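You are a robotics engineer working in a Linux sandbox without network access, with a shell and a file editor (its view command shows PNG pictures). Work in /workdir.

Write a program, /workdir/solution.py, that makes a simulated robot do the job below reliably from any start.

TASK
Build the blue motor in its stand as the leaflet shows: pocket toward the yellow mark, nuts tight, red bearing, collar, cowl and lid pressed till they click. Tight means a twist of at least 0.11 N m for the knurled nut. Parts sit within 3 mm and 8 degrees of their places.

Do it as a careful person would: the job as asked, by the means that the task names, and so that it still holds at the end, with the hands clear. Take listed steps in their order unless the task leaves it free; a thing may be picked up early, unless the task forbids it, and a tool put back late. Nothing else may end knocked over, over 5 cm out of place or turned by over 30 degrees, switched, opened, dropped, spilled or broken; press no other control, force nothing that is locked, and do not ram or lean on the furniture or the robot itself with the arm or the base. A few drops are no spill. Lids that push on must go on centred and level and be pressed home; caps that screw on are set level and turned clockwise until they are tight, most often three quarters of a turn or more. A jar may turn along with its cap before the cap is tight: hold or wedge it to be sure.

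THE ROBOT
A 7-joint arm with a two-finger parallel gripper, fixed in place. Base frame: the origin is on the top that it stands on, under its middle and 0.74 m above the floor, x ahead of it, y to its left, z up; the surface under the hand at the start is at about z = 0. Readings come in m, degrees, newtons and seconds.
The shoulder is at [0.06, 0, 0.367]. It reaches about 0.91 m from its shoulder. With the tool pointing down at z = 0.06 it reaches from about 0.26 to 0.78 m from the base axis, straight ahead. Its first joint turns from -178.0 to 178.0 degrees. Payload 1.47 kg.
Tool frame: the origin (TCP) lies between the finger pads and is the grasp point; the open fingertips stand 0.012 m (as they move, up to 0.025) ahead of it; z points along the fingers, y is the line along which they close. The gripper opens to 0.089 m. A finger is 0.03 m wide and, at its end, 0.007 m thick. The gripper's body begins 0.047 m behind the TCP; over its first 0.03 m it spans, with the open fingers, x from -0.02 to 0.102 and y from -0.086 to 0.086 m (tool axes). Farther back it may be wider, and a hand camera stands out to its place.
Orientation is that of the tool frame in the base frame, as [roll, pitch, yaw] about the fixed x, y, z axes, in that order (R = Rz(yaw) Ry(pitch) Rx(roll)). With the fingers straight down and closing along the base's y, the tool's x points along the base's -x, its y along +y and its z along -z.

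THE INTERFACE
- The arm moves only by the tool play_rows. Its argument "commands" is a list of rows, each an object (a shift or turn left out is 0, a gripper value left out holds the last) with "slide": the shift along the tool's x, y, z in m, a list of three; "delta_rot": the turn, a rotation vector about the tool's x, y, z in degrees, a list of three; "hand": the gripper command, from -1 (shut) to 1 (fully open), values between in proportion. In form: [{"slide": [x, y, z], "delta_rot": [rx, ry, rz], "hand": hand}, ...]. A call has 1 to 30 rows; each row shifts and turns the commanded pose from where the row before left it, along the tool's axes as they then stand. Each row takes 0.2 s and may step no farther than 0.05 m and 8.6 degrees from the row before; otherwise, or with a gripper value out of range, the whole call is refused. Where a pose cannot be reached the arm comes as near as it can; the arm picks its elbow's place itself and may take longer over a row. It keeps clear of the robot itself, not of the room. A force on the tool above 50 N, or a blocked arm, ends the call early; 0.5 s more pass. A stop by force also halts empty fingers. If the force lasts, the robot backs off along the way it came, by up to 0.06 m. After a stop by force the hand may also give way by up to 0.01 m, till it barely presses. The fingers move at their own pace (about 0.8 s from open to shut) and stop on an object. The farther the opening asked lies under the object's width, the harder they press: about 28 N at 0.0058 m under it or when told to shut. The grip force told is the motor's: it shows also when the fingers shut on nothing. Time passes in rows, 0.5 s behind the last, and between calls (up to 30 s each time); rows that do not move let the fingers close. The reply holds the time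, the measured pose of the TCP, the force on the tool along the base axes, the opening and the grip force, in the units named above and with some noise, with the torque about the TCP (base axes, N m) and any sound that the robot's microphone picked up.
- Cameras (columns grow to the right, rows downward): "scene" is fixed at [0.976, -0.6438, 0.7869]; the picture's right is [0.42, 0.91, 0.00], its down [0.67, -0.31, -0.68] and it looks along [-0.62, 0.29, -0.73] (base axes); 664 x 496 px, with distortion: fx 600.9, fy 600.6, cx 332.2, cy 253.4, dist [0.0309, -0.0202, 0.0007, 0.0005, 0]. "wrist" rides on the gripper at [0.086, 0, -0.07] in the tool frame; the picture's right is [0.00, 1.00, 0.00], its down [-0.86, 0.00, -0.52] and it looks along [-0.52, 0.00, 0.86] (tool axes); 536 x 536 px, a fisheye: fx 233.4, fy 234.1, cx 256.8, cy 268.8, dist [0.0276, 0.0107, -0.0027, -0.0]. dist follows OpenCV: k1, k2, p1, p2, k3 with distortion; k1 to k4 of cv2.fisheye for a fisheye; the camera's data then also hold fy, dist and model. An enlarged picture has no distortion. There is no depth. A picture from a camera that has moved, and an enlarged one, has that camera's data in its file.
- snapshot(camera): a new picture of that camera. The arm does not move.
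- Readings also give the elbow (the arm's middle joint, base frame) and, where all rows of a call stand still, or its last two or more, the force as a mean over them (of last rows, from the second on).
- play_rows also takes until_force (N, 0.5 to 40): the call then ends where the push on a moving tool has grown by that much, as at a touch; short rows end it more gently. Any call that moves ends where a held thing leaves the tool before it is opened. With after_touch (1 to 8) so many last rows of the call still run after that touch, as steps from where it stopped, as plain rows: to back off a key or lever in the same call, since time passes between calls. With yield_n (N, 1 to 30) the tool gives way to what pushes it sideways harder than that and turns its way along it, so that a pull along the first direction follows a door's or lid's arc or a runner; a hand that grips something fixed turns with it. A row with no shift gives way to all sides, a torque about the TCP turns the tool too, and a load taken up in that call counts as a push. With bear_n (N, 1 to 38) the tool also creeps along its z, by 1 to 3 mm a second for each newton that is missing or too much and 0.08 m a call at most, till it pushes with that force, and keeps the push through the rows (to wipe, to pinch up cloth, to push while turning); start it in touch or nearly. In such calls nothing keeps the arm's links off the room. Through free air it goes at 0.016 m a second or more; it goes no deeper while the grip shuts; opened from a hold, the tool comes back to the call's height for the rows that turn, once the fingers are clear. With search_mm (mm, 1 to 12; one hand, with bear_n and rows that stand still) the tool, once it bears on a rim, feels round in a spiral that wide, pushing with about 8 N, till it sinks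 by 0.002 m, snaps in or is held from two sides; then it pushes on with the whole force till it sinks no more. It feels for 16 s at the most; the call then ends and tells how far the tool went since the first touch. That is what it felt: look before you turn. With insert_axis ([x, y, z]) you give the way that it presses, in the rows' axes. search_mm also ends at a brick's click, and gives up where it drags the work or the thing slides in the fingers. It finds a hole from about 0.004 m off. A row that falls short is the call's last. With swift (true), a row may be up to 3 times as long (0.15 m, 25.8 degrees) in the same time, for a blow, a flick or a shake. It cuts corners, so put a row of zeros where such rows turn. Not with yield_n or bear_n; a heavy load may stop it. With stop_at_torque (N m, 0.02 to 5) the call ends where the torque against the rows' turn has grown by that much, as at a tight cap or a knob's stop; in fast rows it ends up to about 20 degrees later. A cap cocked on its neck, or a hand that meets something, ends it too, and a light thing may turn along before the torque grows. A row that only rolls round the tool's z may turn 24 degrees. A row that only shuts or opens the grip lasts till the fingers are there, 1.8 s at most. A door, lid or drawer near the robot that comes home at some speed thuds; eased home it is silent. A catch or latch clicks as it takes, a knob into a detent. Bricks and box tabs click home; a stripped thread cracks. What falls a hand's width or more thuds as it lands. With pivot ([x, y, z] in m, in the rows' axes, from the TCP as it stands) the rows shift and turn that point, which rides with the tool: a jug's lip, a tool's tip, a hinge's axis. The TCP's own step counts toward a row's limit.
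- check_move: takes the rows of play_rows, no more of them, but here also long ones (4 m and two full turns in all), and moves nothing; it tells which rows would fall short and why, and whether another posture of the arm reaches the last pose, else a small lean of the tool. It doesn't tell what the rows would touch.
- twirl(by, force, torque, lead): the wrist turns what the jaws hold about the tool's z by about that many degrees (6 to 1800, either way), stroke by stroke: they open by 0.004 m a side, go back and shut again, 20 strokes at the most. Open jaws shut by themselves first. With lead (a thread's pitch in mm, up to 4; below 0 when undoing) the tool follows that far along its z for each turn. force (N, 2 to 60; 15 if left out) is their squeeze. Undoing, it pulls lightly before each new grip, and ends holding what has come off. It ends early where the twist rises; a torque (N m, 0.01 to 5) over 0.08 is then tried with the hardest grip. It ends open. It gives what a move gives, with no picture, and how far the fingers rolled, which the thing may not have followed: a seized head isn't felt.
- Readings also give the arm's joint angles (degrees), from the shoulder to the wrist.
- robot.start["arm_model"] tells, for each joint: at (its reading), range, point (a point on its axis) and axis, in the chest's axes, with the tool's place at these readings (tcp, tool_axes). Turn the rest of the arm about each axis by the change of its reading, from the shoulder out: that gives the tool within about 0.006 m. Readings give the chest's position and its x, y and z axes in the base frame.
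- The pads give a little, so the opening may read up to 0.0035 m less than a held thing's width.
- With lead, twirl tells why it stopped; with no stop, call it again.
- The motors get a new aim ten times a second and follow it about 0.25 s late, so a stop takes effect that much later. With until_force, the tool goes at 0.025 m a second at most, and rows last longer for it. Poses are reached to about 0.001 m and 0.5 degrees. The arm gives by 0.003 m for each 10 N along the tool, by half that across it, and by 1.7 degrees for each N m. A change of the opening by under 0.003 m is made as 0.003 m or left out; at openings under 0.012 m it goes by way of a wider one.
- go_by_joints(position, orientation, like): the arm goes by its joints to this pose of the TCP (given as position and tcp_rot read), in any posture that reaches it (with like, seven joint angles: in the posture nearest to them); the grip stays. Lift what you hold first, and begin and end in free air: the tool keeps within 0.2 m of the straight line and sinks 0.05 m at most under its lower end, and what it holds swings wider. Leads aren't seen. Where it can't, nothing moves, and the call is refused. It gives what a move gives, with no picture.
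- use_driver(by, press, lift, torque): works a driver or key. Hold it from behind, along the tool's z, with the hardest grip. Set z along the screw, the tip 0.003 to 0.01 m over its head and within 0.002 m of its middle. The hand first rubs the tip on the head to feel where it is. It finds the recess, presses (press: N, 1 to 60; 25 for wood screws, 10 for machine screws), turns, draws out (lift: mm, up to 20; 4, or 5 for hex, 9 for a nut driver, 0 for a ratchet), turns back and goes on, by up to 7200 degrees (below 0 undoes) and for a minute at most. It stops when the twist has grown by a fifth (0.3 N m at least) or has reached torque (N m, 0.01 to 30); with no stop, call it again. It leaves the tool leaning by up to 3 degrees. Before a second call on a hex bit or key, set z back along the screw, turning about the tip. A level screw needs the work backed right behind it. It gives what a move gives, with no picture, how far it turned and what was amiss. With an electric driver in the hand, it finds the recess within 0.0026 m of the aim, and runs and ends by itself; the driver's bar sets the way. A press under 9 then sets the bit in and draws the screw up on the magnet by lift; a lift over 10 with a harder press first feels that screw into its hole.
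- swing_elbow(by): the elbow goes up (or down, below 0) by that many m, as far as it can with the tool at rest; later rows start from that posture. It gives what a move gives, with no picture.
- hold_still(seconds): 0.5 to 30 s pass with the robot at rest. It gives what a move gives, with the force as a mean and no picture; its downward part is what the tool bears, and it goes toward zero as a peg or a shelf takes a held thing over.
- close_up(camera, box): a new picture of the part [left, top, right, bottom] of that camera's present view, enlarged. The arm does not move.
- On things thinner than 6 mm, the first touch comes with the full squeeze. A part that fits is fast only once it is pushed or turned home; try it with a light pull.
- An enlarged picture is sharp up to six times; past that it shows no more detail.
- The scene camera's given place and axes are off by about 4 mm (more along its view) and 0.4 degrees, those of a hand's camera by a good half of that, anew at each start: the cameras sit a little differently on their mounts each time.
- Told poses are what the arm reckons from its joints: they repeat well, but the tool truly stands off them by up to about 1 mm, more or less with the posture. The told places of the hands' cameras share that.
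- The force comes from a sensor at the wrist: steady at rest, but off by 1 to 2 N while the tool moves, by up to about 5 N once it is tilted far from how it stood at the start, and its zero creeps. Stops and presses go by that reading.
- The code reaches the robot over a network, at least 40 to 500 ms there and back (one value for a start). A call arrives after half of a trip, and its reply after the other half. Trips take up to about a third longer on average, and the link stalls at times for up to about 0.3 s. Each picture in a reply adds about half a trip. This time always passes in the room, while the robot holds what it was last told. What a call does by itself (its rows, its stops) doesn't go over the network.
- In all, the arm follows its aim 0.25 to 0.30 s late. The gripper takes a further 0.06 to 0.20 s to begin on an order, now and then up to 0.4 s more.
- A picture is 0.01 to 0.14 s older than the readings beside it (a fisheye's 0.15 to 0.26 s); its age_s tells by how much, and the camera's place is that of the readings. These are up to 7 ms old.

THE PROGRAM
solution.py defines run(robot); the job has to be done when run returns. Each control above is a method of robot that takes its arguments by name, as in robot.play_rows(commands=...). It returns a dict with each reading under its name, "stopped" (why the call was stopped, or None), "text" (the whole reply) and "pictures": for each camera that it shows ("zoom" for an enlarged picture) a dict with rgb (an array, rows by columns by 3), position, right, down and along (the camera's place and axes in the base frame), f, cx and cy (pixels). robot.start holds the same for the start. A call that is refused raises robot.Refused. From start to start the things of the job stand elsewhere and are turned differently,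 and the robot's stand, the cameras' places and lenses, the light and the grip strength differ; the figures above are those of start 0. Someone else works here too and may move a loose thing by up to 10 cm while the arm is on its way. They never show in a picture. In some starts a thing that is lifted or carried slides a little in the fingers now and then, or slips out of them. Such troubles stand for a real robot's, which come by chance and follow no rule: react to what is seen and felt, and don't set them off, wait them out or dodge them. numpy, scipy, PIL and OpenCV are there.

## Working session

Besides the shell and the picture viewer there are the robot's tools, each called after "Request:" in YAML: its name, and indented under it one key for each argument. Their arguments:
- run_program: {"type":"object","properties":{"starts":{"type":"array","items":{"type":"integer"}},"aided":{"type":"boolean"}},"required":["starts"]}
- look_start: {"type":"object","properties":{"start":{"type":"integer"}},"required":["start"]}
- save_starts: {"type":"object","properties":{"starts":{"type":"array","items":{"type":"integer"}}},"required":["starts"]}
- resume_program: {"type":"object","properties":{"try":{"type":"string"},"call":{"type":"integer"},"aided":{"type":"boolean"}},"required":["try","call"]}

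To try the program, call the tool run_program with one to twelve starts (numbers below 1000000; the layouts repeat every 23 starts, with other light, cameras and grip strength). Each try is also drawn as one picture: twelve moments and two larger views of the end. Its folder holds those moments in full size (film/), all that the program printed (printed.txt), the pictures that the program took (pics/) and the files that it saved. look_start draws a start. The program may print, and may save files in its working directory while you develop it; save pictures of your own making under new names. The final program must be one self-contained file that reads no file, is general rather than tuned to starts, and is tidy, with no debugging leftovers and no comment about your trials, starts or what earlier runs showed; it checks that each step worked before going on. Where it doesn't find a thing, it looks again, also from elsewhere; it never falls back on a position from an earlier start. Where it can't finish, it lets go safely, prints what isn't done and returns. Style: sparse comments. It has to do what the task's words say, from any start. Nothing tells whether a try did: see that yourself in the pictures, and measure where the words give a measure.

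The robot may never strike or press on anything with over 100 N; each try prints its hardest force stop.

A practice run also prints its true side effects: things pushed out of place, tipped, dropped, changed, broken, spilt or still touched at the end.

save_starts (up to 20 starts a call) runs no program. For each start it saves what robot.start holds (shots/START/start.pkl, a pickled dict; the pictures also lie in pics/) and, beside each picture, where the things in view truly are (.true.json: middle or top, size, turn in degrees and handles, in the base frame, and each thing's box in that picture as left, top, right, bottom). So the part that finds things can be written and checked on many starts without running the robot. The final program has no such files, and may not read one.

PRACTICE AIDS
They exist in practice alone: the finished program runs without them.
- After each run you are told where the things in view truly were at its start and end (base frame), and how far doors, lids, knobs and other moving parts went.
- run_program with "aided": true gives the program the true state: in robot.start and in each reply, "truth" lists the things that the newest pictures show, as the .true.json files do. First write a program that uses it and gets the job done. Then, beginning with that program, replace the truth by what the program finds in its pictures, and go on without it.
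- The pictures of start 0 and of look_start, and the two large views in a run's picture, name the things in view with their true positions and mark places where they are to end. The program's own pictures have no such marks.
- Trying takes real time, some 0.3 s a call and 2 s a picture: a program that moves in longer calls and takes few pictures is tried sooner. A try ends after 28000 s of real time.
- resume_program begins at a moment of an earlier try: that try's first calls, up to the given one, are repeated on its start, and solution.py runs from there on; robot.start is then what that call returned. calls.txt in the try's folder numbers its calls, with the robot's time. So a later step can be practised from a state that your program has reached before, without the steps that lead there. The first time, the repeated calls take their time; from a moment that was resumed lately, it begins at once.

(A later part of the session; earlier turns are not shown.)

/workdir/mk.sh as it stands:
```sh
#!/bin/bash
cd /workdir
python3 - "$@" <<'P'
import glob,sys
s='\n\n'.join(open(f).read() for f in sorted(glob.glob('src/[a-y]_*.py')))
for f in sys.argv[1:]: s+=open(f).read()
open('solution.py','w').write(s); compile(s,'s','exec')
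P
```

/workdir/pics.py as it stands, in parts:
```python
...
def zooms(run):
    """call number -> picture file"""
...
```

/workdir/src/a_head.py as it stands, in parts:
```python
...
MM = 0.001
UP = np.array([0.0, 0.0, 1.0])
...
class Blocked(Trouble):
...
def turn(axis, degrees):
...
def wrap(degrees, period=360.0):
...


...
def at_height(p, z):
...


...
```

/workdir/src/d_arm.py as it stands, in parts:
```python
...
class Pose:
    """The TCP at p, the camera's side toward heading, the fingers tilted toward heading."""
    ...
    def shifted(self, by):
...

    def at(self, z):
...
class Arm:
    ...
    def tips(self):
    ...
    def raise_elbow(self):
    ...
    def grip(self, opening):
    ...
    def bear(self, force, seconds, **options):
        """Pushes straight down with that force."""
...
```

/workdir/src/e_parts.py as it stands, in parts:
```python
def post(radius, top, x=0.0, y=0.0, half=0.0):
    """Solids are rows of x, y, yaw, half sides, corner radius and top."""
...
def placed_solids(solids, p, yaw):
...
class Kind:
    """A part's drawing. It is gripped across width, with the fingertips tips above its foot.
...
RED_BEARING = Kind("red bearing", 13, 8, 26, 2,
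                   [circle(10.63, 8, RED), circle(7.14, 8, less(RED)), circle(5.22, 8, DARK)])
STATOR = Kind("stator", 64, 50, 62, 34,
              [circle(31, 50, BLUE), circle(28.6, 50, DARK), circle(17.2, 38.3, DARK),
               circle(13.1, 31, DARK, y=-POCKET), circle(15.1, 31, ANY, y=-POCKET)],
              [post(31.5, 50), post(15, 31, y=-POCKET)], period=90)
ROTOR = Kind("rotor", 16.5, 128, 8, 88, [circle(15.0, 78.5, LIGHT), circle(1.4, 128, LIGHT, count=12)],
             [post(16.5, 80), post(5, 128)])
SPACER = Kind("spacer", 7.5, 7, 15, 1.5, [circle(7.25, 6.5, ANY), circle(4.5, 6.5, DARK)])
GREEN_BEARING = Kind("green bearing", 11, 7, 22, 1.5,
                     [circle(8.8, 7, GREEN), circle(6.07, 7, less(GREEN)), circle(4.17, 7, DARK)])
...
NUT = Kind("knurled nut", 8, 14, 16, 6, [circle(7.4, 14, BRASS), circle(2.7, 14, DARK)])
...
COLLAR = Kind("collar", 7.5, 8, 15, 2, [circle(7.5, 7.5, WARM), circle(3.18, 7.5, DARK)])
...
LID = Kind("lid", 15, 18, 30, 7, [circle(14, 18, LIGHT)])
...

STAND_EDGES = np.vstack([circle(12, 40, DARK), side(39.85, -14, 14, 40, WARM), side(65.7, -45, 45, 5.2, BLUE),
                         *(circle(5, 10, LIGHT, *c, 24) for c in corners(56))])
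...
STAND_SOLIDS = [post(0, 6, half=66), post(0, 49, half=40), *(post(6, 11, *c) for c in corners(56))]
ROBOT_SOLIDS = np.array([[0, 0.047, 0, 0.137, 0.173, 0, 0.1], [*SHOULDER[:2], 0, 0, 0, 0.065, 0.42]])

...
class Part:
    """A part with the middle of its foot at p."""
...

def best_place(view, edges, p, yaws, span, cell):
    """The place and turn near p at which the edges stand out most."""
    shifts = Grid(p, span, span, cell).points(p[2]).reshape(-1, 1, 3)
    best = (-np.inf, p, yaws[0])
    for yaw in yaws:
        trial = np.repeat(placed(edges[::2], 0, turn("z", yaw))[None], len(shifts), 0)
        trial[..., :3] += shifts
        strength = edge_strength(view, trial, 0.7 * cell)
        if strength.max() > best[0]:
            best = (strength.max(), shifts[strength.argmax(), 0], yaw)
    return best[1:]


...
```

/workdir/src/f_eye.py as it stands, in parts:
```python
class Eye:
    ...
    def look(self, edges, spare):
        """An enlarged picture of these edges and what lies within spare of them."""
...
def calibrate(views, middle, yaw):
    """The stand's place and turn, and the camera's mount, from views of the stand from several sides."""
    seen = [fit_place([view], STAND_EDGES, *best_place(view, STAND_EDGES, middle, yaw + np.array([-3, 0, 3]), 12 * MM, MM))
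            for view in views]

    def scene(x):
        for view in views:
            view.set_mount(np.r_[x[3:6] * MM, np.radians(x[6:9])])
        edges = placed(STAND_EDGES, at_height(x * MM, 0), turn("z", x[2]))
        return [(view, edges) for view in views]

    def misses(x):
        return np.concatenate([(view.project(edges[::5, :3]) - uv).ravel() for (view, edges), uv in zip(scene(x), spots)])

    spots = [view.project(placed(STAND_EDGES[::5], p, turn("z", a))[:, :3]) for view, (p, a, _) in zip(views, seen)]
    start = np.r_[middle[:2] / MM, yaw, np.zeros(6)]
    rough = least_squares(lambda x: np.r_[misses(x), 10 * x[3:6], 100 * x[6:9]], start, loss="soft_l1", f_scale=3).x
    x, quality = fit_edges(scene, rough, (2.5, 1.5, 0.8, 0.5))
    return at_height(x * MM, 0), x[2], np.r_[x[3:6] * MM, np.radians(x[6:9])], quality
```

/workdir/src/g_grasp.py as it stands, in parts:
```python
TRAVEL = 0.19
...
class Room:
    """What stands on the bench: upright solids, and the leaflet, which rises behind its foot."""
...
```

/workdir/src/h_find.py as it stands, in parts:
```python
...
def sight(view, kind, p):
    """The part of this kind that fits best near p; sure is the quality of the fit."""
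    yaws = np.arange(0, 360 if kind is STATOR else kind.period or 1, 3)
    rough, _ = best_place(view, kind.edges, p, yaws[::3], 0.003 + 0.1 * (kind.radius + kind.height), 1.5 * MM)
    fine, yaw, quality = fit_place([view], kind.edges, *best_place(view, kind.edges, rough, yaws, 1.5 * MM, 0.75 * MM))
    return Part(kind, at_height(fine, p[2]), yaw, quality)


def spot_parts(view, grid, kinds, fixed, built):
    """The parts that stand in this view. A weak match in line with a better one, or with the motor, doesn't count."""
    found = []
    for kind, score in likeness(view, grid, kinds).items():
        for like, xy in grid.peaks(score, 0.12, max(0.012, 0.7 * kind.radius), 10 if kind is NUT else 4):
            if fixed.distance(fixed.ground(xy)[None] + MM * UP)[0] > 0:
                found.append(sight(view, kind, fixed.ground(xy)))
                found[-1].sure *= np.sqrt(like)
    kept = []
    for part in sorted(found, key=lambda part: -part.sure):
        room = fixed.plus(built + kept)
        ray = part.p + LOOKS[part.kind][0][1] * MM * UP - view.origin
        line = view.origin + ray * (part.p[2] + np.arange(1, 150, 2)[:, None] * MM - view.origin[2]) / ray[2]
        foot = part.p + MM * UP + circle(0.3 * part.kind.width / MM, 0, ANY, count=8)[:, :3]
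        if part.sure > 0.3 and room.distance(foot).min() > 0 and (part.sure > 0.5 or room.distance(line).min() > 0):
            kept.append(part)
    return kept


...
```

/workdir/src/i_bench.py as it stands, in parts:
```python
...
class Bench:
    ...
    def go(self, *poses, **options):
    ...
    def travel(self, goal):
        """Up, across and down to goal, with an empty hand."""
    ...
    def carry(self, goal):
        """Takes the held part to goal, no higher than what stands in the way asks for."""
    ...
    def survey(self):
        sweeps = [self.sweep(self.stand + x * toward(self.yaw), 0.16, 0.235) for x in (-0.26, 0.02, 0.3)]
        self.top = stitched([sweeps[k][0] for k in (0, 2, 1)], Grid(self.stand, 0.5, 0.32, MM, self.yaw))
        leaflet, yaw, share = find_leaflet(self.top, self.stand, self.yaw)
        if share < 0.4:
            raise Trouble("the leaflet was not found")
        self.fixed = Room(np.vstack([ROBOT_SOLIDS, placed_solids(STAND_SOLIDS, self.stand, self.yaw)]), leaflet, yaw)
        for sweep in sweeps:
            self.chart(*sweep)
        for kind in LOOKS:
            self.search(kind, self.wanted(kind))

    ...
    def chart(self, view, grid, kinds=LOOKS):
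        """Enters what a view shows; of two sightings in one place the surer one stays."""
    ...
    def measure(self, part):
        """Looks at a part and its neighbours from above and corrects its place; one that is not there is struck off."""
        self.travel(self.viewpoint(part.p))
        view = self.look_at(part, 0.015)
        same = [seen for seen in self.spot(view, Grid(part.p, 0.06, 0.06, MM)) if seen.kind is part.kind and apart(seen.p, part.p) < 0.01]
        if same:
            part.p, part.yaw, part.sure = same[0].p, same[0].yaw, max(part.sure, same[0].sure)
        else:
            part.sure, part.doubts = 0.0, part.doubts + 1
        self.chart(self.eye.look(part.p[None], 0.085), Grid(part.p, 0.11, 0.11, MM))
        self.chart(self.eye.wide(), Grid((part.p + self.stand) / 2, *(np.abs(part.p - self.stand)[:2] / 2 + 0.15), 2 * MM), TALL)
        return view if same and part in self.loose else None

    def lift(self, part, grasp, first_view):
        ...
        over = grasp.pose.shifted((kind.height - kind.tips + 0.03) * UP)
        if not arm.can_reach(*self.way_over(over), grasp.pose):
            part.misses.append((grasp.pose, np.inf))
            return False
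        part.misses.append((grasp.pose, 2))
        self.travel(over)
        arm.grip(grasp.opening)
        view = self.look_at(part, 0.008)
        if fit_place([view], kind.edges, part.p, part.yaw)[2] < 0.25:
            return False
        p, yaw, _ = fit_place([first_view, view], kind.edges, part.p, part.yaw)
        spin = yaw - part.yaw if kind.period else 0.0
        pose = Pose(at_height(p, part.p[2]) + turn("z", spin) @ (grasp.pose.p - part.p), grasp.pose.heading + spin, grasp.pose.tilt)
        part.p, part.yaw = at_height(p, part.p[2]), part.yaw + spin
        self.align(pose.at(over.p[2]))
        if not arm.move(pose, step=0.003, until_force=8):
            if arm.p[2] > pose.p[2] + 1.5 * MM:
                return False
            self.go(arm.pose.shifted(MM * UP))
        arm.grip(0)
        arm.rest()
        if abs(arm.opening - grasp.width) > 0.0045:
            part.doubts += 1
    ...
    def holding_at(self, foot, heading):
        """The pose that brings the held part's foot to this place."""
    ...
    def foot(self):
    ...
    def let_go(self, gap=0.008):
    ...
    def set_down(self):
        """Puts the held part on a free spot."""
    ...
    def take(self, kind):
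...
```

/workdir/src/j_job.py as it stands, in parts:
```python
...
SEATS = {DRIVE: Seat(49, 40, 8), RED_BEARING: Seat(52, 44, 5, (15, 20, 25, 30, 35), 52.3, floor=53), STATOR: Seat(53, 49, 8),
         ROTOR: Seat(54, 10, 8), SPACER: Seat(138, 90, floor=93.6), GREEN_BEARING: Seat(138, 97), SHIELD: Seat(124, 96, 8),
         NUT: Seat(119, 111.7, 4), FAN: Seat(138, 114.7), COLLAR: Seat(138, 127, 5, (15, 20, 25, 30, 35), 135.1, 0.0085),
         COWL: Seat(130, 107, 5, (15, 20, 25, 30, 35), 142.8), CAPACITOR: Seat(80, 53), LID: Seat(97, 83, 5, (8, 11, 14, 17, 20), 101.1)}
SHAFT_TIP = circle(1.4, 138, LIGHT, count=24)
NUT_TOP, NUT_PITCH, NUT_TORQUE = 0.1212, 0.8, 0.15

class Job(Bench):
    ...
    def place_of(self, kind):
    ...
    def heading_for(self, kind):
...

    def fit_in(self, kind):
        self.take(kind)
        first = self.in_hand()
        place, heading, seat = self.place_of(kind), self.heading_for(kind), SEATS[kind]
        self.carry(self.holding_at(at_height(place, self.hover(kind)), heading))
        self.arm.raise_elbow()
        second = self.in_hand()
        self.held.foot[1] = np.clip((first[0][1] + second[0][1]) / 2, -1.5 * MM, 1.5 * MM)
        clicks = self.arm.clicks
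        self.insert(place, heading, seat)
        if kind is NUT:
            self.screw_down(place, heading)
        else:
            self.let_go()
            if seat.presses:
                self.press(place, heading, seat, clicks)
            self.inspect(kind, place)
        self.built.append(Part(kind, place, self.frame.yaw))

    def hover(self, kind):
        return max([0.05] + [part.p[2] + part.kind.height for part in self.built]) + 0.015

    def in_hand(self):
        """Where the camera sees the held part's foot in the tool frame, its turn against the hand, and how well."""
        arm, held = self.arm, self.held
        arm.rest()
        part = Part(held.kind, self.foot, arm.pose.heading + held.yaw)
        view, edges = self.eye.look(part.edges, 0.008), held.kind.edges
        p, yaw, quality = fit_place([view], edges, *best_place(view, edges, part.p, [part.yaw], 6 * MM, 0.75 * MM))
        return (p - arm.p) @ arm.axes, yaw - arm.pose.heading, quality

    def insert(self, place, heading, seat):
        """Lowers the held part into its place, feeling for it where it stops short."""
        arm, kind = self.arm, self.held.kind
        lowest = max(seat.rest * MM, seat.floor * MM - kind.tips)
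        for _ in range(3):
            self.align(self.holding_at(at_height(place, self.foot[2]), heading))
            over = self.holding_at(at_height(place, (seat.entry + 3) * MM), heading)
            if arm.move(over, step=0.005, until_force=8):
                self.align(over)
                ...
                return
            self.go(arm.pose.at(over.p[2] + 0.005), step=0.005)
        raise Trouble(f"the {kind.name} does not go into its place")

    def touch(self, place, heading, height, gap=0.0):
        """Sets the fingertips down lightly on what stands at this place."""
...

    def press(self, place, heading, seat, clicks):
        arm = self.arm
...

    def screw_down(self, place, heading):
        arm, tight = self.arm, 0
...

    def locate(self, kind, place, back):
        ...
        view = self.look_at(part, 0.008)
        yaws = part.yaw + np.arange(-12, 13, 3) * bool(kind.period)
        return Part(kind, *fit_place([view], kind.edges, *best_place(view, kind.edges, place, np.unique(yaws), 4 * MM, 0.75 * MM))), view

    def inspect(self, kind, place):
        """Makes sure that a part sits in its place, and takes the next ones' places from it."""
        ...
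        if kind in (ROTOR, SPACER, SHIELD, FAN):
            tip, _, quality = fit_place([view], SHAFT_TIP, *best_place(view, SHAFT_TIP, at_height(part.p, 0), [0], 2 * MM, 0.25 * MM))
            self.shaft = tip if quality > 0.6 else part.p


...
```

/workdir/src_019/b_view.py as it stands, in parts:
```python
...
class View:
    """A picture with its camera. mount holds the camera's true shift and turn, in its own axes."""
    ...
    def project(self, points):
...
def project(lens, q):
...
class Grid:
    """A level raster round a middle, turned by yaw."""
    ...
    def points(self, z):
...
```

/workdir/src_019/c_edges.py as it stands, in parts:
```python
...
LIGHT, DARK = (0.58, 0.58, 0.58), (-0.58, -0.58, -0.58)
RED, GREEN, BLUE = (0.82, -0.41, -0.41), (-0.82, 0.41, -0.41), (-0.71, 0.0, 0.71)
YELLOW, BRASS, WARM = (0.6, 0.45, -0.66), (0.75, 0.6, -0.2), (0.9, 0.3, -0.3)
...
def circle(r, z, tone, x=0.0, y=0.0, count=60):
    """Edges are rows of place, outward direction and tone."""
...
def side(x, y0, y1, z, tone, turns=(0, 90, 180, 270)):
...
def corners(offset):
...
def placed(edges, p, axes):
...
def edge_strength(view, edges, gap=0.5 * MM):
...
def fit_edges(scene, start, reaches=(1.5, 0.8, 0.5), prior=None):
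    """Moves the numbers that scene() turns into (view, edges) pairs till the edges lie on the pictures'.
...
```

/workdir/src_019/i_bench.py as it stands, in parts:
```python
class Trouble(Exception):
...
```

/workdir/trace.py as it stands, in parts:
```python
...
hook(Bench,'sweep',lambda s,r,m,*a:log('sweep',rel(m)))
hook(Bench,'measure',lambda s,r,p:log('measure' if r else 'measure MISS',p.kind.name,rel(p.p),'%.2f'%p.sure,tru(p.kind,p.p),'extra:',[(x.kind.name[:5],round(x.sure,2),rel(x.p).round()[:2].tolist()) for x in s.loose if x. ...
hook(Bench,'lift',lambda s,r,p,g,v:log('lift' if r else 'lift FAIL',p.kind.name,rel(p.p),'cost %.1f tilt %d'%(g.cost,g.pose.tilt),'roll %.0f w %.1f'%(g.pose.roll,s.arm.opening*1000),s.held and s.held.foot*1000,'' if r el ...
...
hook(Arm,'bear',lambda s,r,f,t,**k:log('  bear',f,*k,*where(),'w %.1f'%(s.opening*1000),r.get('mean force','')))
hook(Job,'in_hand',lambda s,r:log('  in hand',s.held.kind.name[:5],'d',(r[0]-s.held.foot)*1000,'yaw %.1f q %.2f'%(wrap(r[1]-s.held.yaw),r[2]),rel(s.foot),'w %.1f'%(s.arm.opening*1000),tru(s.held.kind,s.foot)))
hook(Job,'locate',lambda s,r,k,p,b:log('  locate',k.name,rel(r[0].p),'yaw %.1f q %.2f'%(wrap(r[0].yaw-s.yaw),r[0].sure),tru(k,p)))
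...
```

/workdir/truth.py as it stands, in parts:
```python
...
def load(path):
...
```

View /workdir/v/a.png

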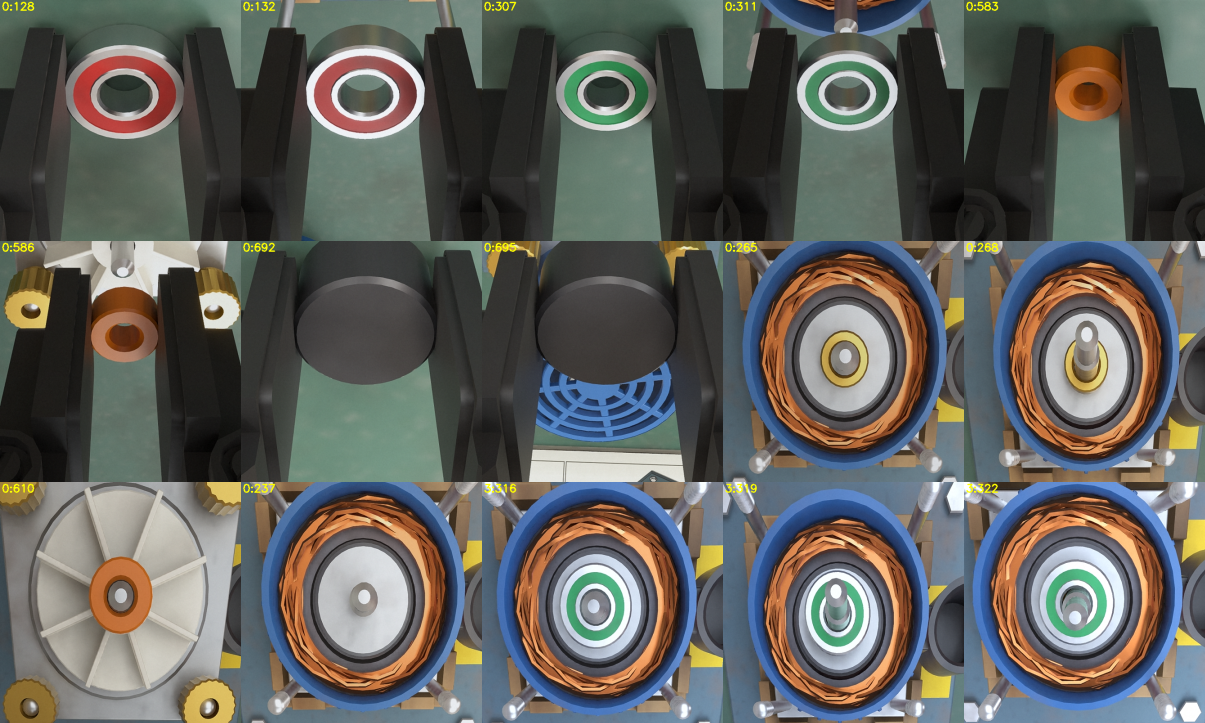

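```bash
cd /workdir && python3 - <<'P'
def sub(f,a,b,n=1):
    s=open(f).read(); assert s.count(a)>=1,(f,a); open(f,'w').write(s.replace(a,b))
f='src/e_parts.py'
s=open(f).read()
i=s.index('STAND_EDGES ='); j=s.index('ROBOT_SOLIDS')
s=s[:i].rstrip()+'''
STAND = Kind("stand", 93, 49, 0, 0, [circle(12, 40, DARK), side(39.85, -14, 14, 40, WARM), side(65.7, -45, 45, 5.2, BLUE),
                                     *(circle(5, 10, LIGHT, *c, 24) for c in corners(56))],
             [post(0, 6, half=66), post(0, 49, half=40), *(post(6, 11, *c) for c in corners(56))], period=360)
SHAFT_TIP = Kind("shaft", 4, 138, 0, 0, [circle(1.4, 138, LIGHT, count=24)])
PLATE = 0.006
'''+s[j:]
i=s.index('def best_place')
s=s[:i]+'''def best_place(view, part, span, cell, turns=(0,)):
    """The part, shifted and turned to where its edges stand out most."""
    shifts = Grid(part.p, span, span, cell).points(part.p[2]).reshape(-1, 1, 3)
    best = (-np.inf, part)
    for yaw in part.yaw + np.array(turns if part.kind.period else (0,)):
        trial = np.repeat(placed(part.kind.edges[::2], 0, turn("z", yaw))[None], len(shifts), 0)
        trial[..., :3] += shifts
        strength = edge_strength(view, trial, 0.7 * cell)
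        if strength.max() > best[0]:
            best = (strength.max(), Part(part.kind, shifts[strength.argmax(), 0], yaw))
    return best[1]


def fit_place(views, part):
    """The part where its drawing lies on the pictures' edges; sure is the share that does."""
    def scene(x):
        grown = np.hstack([edges[:, :3] + x[4] * MM * edges[:, 3:6], edges[:, 3:]])
        return [(view, placed(grown, x[:3] * MM, turn("z", x[3]))) for view in views]

    edges = part.kind.edges
    prior = np.array([0, 0, 0.3 if len(views) > 1 else 100, 0.05 if part.kind.period else 100, 1])
    x, quality = fit_edges(scene, np.r_[part.p / MM, part.yaw, 0], prior=prior)
    return Part(part.kind, at_height(x * MM, part.p[2]), x[3], quality)
'''
open(f,'w').write(s)
f='src/f_eye.py'
sub(f,'''    seen = [fit_place([view], STAND_EDGES, *best_place(view, STAND_EDGES, middle, yaw + np.array([-3, 0, 3]), 12 * MM, MM))
            for view in views]
''','''    seen = [fit_place([view], best_place(view, Part(STAND, middle, yaw), 12 * MM, MM, (-3, 0, 3))) for view in views]
''')
sub(f,'''placed(STAND_EDGES, at_height(x * MM, 0), turn("z", x[2]))''','''Part(STAND, at_height(x * MM, 0), x[2]).edges''')
sub(f,'''[view.project(placed(STAND_EDGES[::5], p, turn("z", a))[:, :3]) for view, (p, a, _) in zip(views, seen)]''','''[view.project(stand.edges[::5, :3]) for view, stand in zip(views, seen)]''')
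f='src/h_find.py'
s=open(f).read()
i=s.index('    yaws = np.arange(0, 360'); j=s.index('def spot_parts')
s=s[:i]+'''    turns = np.arange(0, 360 if kind is STATOR else 90, 3)
    rough = best_place(view, Part(kind, p), 0.003 + 0.1 * (kind.radius + kind.height), 1.5 * MM, turns[::3])
    return fit_place([view], best_place(view, rough, 1.5 * MM, 0.75 * MM, turns - 45))


'''+s[j:]
open(f,'w').write(s)
f='src/i_bench.py'
sub(f,'placed_solids(STAND_SOLIDS, self.stand, self.yaw)','Part(STAND, self.stand, self.yaw).solids')
sub(f,'''        if fit_place([view], kind.edges, part.p, part.yaw)[2] < 0.25:
            return False
        p, yaw, _ = fit_place([first_view, view], kind.edges, part.p, part.yaw)
        spin = yaw - part.yaw if kind.period else 0.0
        pose = Pose(at_height(p, part.p[2]) + turn("z", spin) @ (grasp.pose.p - part.p), grasp.pose.heading + spin, grasp.pose.tilt)
        part.p, part.yaw = at_height(p, part.p[2]), part.yaw + spin
''','''        if fit_place([view], part).sure < 0.25:
            return False
        seen = fit_place([first_view, view], part)
        spin = seen.yaw - part.yaw
        pose = Pose(seen.p + turn("z", spin) @ (grasp.pose.p - part.p), grasp.pose.heading + spin, grasp.pose.tilt)
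        part.p, part.yaw = seen.p, seen.yaw
''')
f='src/j_job.py'
sub(f,'SHAFT_TIP = circle(1.4, 138, LIGHT, count=24)\n','')
sub(f,'''        view, edges = self.eye.look(part.edges, 0.008), held.kind.edges
        p, yaw, quality = fit_place([view], edges, *best_place(view, edges, part.p, [part.yaw], 6 * MM, 0.75 * MM))
        return (p - arm.p) @ arm.axes, yaw - arm.pose.heading, quality
''','''        view = self.eye.look(part.edges, 0.008)
        seen = fit_place([view], best_place(view, part, 6 * MM, 0.75 * MM))
        return (seen.p - arm.p) @ arm.axes, seen.yaw - arm.pose.heading, seen.sure
''')
sub(f,'''        yaws = part.yaw + np.arange(-12, 13, 3) * bool(kind.period)
        return Part(kind, *fit_place([view], kind.edges, *best_place(view, kind.edges, place, np.unique(yaws), 4 * MM, 0.75 * MM))), view
''','''        return fit_place([view], best_place(view, part, 4 * MM, 0.75 * MM, range(-12, 13, 3))), view
''')
sub(f,'''            tip, _, quality = fit_place([view], SHAFT_TIP, *best_place(view, SHAFT_TIP, at_height(part.p, 0), [0], 2 * MM, 0.25 * MM))
            self.shaft = tip if quality > 0.6 else part.p
''','''            tip = fit_place([view], best_place(view, Part(SHAFT_TIP, at_height(part.p, 0)), 2 * MM, 0.25 * MM))
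            self.shaft = tip.p if tip.sure > 0.6 else part.p
''')
sub(f,"np.clip((first[0][1] + second[0][1]) / 2,","np.clip(second[0][1],")
sub('src/h_find.py','best_place(view, rough, 1.5 * MM, 0.75 * MM, turns - 45)','best_place(view, rough, 1.5 * MM, 0.75 * MM, turns - turns[-1] / 2)')
P
cat > rec.py <<'E'
from dev import *
import pics,re
def cal(r,s):
    stand,yaw,mount,gain,lp,ly=pickle.load(open(f'runs/{r:03d}_start{s}/cal.pkl','rb'))
    return stand,yaw,mount,gain,Room(np.vstack([ROBOT_SOLIDS,Part(STAND,stand,yaw).solids]),lp,ly)
def view(r,s,c):
    stand,yaw,mount,gain,_=cal(r,s)
    return View(load(pics.zooms(f'runs/{r:03d}_start{s}')[c]),gain,mount)
def world(r,s,q):
    stand,yaw=cal(r,s)[:2]; return stand+turn('z',yaw)@(np.array(q,float)*MM)
E
python3 - <<'P'
from rec import *
for r,s,c,k,q in [(23,0,132,RED_BEARING,[0.3,0,133.5]),(23,0,311,GREEN_BEARING,[-0.9,0.1,151.6]),(23,0,586,COLLAR,[0.3,-.2,152.5]),(23,0,695,LID,[-1.1,-49.6,157.7]),(23,0,265,SPACER,[0,0,90]),(23,0,610,COLLAR,[0,0,127]),(23,0,237,ROTOR,[0,0,10]),(23,3,254,ROTOR,[0,0,10]),(23,3,316,GREEN_BEARING,[0,0,97]),(23,3,319,GREEN_BEARING,[0,0,97]),(23,3,278,SPACER,[-.9,.2,152.9])]:
    v=view(r,s,c); p=world(r,s,q); x=fit_place([v],best_place(v,Part(k,p),4*MM,0.75*MM)); print(k.name,(x.p-p)*1000,x.sure)
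P
python3 pics.py 3 0.7 23:6:180-184
```

```text
red bearing [-0.962 -0.301  0.   ] 0.7833333333333333
green bearing [-0.8    0.142  0.   ] 0.8722222222222222
collar [-1.105 -0.185  0.   ] 0.7833333333333333
lid [-1.368 -2.206  0.   ] 0.5666666666666667
spacer [-0.326  0.335  0.   ] 1.0
collar [-0.586 -0.174  0.   ] 0.6583333333333333
rotor [-0.428  0.249  0.   ] 0.9305555555555556
rotor [-0.124  0.209  0.   ] 0.8333333333333334
green bearing [ 0.181 -0.118  0.   ] 0.6777777777777778
green bearing [0.089 0.389 0.   ] 0.7277777777777777
spacer [ 0.057 -0.4    0.   ] 0.65
```

View /workdir/v/a.png

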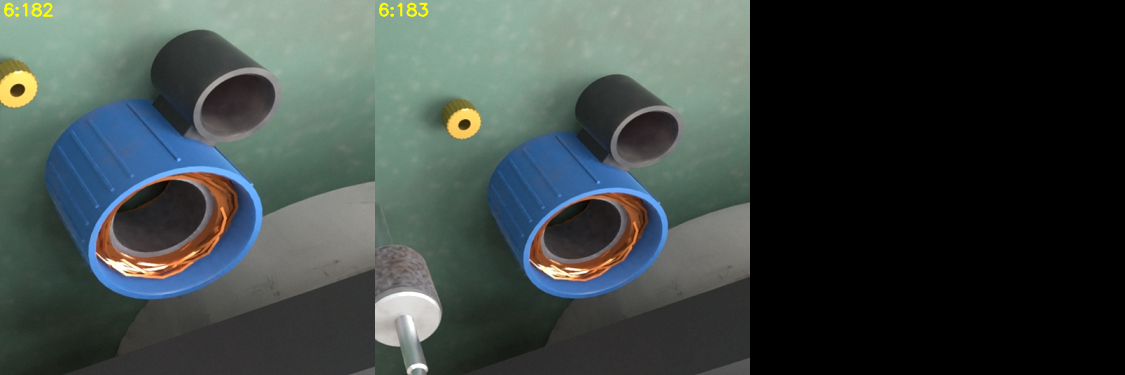

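```bash
cd /workdir && cut -c1-200 runs/020_start0/printed.txt | head -30; echo; cut -c1-200 runs/022_start0/printed.txt | head -30; sed -n '86,93p' runs/023_start3/calls.txt | cut -c1-200; diff <(cat runs/022_start0/solution.py | tail -25) /dev/null | cut -c1-200
```

```text
0 0.083 w 79.5 27.7 [0.1, -0.4, -1.0] [  1.1   0.3 -34.1] 0 130.0 
1 0.093 w 79.5 27.9 [-0.1, -0.4, -1.2] [  0.4   0.  -33.8] 0 130.0 
2 0.102 w 79.5 27.9 [-0.1, 0.1, -1.2] [  1.1  -0.4 -33.4] 0 130.0 
3 0.112 w 79.5 28.0 [0.3, 0.1, -1.0] [  1.5  -0.5 -33. ] 0 130.0 
4 0.121 w 79.5 28.4 [0.3, 0.0, -1.3] [  0.7  -0.4 -33.5] 0 130.0 
5 0.132 w 79.5 27.8 [0.2, -0.4, -0.8] [  1.1  -0.4 -33.5] 0 130.0 
6 0.142 w 79.5 27.3 [0.1, -0.1, -0.6] [  0.2   0.3 -33.6] 0 130.0 
7 0.151 w 79.5 27.4 [-0.9, 0.4, -1.0] [  1.1  -0.2 -33.3] 0 130.0 
8 0.161 w 79.5 27.2 [-0.1, -0.1, -1.2] [  0.4  -0.6 -33.8] 0 130.0 
9 0.171 w 79.5 27.7 [0.0, 0.4, -0.5] [  0.6  -0.5 -33.2] 0 130.0 
10 0.181 w 79.5 27.6 [-0.1, -0.4, -1.2] [  0.6   0.6 -33.4] 0 130.0 
11 0.191 w 79.5 27.6 [0.0, -0.1, -1.4] [  1.1   0.1 -33.9] 0 130.0 
12 0.201 w 79.5 27.2 [0.1, 0.0, -1.3] [  0.   -0.4 -33.5] 0 130.0 
13 0.210 w 79.5 27.4 [-0.2, 0.2, -1.4] [  0.   -0.7 -33.5] 0 130.0 
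14 0.210 w 79.5 28.6 [-0.1, 0.2, -1.4] [  0.1   0.4 -33.9] 0 130.0 
15 0.210 w 79.5 27.9 [-0.2, -0.2, -0.9] [ -0.2  -0.1 -34. ] 0 130.0 
16 0.209 w 79.5 28.3 [-0.2, -0.2, -1.1] [  0.1   0.4 -33.4] 0 130.0 
17 0.209 w 79.5 27.4 [0.4, -0.2, -1.1] [  0.7   0.8 -34.1] 0 130.0 
18 0.208 w 79.5 28.1 [0.0, -0.1, -1.0] [  0.3   0.2 -33.5] 0 130.0 
19 0.208 w 62.4 1.8 [0.3, -0.2, 0.2] [ -47.7   -5.2 -168.4] 0 -180.0 stopped in row 1: the held thing left the tool; the commanded pose is now the measured one

[0.1264, -0.0451, 0.3596] [179.8, -0.3, -34.0] None ["out of reach, approached as far as the arm can: row 6 (row 6: the arm would meet the robot's body; short by 0.005 m and 0.0 degrees)"]
[0.1593, -0.067, 0.36] [179.8, 0.3, -34.0] None []
[0.3262, -0.178, 0.3599] [179.8, 0.2, -33.9] None []
86 98.9 s play_rows
87 100.6 s play_rows
88 101.7 s hold_still
89 102.7 s hold_still
90 102.8 s close_up
91 106.2 s play_rows
92 107.4 s play_rows
93 109.0 s play_rows
1,25d0
<         part, quality = self.locate(kind, place)
<         if quality < 0.3 or abs(part.p[2] - place[2]) > 0.003:
<             raise Trouble(f"the {kind.name} does not sit in its place")
<         if kind is STATOR:
<             self.pocket = part.p - POCKET * MM * toward(part.yaw + 90)
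<         if kind in (DRIVE, SHIELD):
<             self.frame_yaw = part.yaw
<         if kind is not CAPACITOR:
<             self.axis = at_height(part.p, 0)
< 
< 
< def run(robot):
<     job = Job(robot)
<     try:
<         job.build()
<     except Trouble as trouble:
<         print("Not finished:", trouble)
< 
< 
< def run(robot):
<     a=Arm(robot)
<     def say(r): print(r['position'],r['tcp_rot'],r['stopped'],[l[:200] for l in r['text'].split('\n') if not l.startswith(('time','position','tcp_rot','ft_force','moment','grip_','joint','elbow','ch
<     for _ in range(1): say(robot.play_rows(commands=[{'slide':[-0.04,0,0]}]*12))
<     say(robot.play_rows(commands=[{'slide':[0.04,0,0]}]*1))
<     say(robot.play_rows(commands=[{'slide':[0.04,0,0]}]*5))
```

```bash
cd /workdir && python3 - <<'P'
def sub(f,a,b,n=1):
    s=open(f).read(); assert s.count(a)>=1,(f,a); open(f,'w').write(s.replace(a,b))
f='src/i_bench.py'
s=open(f).read()
i=s.index('        same = [seen for seen'); j=s.index('        self.chart(self.eye.look(part.p[None]')
s=s[:i]+'''        seen = sight(view, part.kind, part.p)
        if seen.sure > 0.4:
            part.p, part.yaw = seen.p, seen.yaw
        else:
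            part.sure, part.doubts = 0.0, part.doubts + 1
'''+s[j:]
s=s.replace("return view if same and part in self.loose else None","return view if seen.sure > 0.4 and part in self.loose else None")
open(f,'w').write(s)
f='src/j_job.py'
s=open(f).read()
i=s.index('    def fit_in'); j=s.index('    def hover')
s=s[:i]+'''    def fit_in(self, kind):
        place, heading = self.bring(kind)
        clicks = self.arm.clicks
        self.insert(place, heading, SEATS[kind])
        if kind is NUT:
            self.screw_down(place, heading)
        else:
            pose = self.arm.pose
            self.let_go()
            if SEATS[kind].presses:
                self.press(kind, place, heading, clicks)
            part = self.inspect(kind, place)
            if kind is STATOR:
                self.straighten(part, pose)
        self.built.append(Part(kind, place, self.frame.yaw))

    def bring(self, kind):
        """Holds a part over its place. One that has slid in the fingers is put down and gripped anew."""
        for regrips_left in (2, 1, 0):
            self.take(kind)
            place, heading = self.place_of(kind), self.heading_for(kind)
            self.carry(self.holding_at(at_height(place, self.hover(kind)), heading))
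            self.arm.raise_elbow()
            off, quality = self.in_hand()
            if quality > 0.3 and abs(off[0]) < 2.5 * MM:
                self.held.foot[1] = np.clip(off[1], -1.2 * MM, 1.2 * MM)
                break
            if regrips_left:
                self.set_down()
        return place, heading

'''+s[j:]
s=s.replace('''Where the camera sees the held part's foot in the tool frame, its turn against the hand, and how well.''','''How far off its place in the tool frame the camera sees the held part, and how well.''')
s=s.replace('''return (seen.p - arm.p) @ arm.axes, seen.yaw - arm.pose.heading, seen.sure''','''return (seen.p - part.p) @ arm.axes, seen.sure''')
s=s.replace('raise Trouble(f"the {kind.name} does not go into','raise Blocked(f"the {kind.name} does not go into')
i=s.index('    def press('); j=s.index('    def screw_down')
s=s[:i]+'''    def press(self, kind, place, heading, clicks):
        arm, seat = self.arm, SEATS[kind]
        for _ in range(3):
            self.touch(place, heading, seat.home * MM + 0.002, seat.gap)
            for force in seat.presses:
                if arm.clicks == clicks:
                    arm.bear(force, 2.4, yield_n=3)
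            height = arm.tips[2] / MM - seat.home
            self.go(arm.pose.shifted(0.01 * UP), step=0.005)
            if height < (1.2 if arm.clicks > clicks else 0.3):
                return
            clicks, place = arm.clicks, self.inspect(kind, place).p
        raise Trouble(f"the {kind.name} does not click home")

    def straighten(self, stator, pose):
        """Twists the stator in its seat till its pocket faces the mark."""
        for _ in range(3):
            askew = wrap(stator.yaw - self.yaw)
            if abs(askew) < 2:
                return
            self.travel(Pose(at_height(stator.p, TRAVEL), pose.heading + askew))
            self.arm.grip(STATOR.width + 0.01)
            self.go(self.arm.pose.at(pose.p[2]), step=0.005)
            self.arm.grip(0)
            self.go(Pose(self.arm.p, pose.heading))
            self.arm.grip(STATOR.width + 0.01)
            stator = self.inspect(STATOR, stator.p)

'''+s[j:]
s=s.replace('''            self.shaft = tip.p if tip.sure > 0.6 else part.p
''','''            self.shaft = tip.p if tip.sure > 0.6 else part.p
        return part
''')
s=s.replace('''        print("Not finished:", trouble)''','''        print("Not finished:", trouble)''')
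open(f,'w').write(s)
sub('trace.py',"""(r[0]-s.held.foot)*1000,'yaw %.1f q %.2f'%(wrap(r[1]-s.held.yaw),r[2])""","""r[0]*1000,'q %.2f'%r[1]""")
sub('trace.py',"round(x.sure,2)","round(float(x.sure),2)")
P
./mk.sh trace.py
```

```text
(no output)
```

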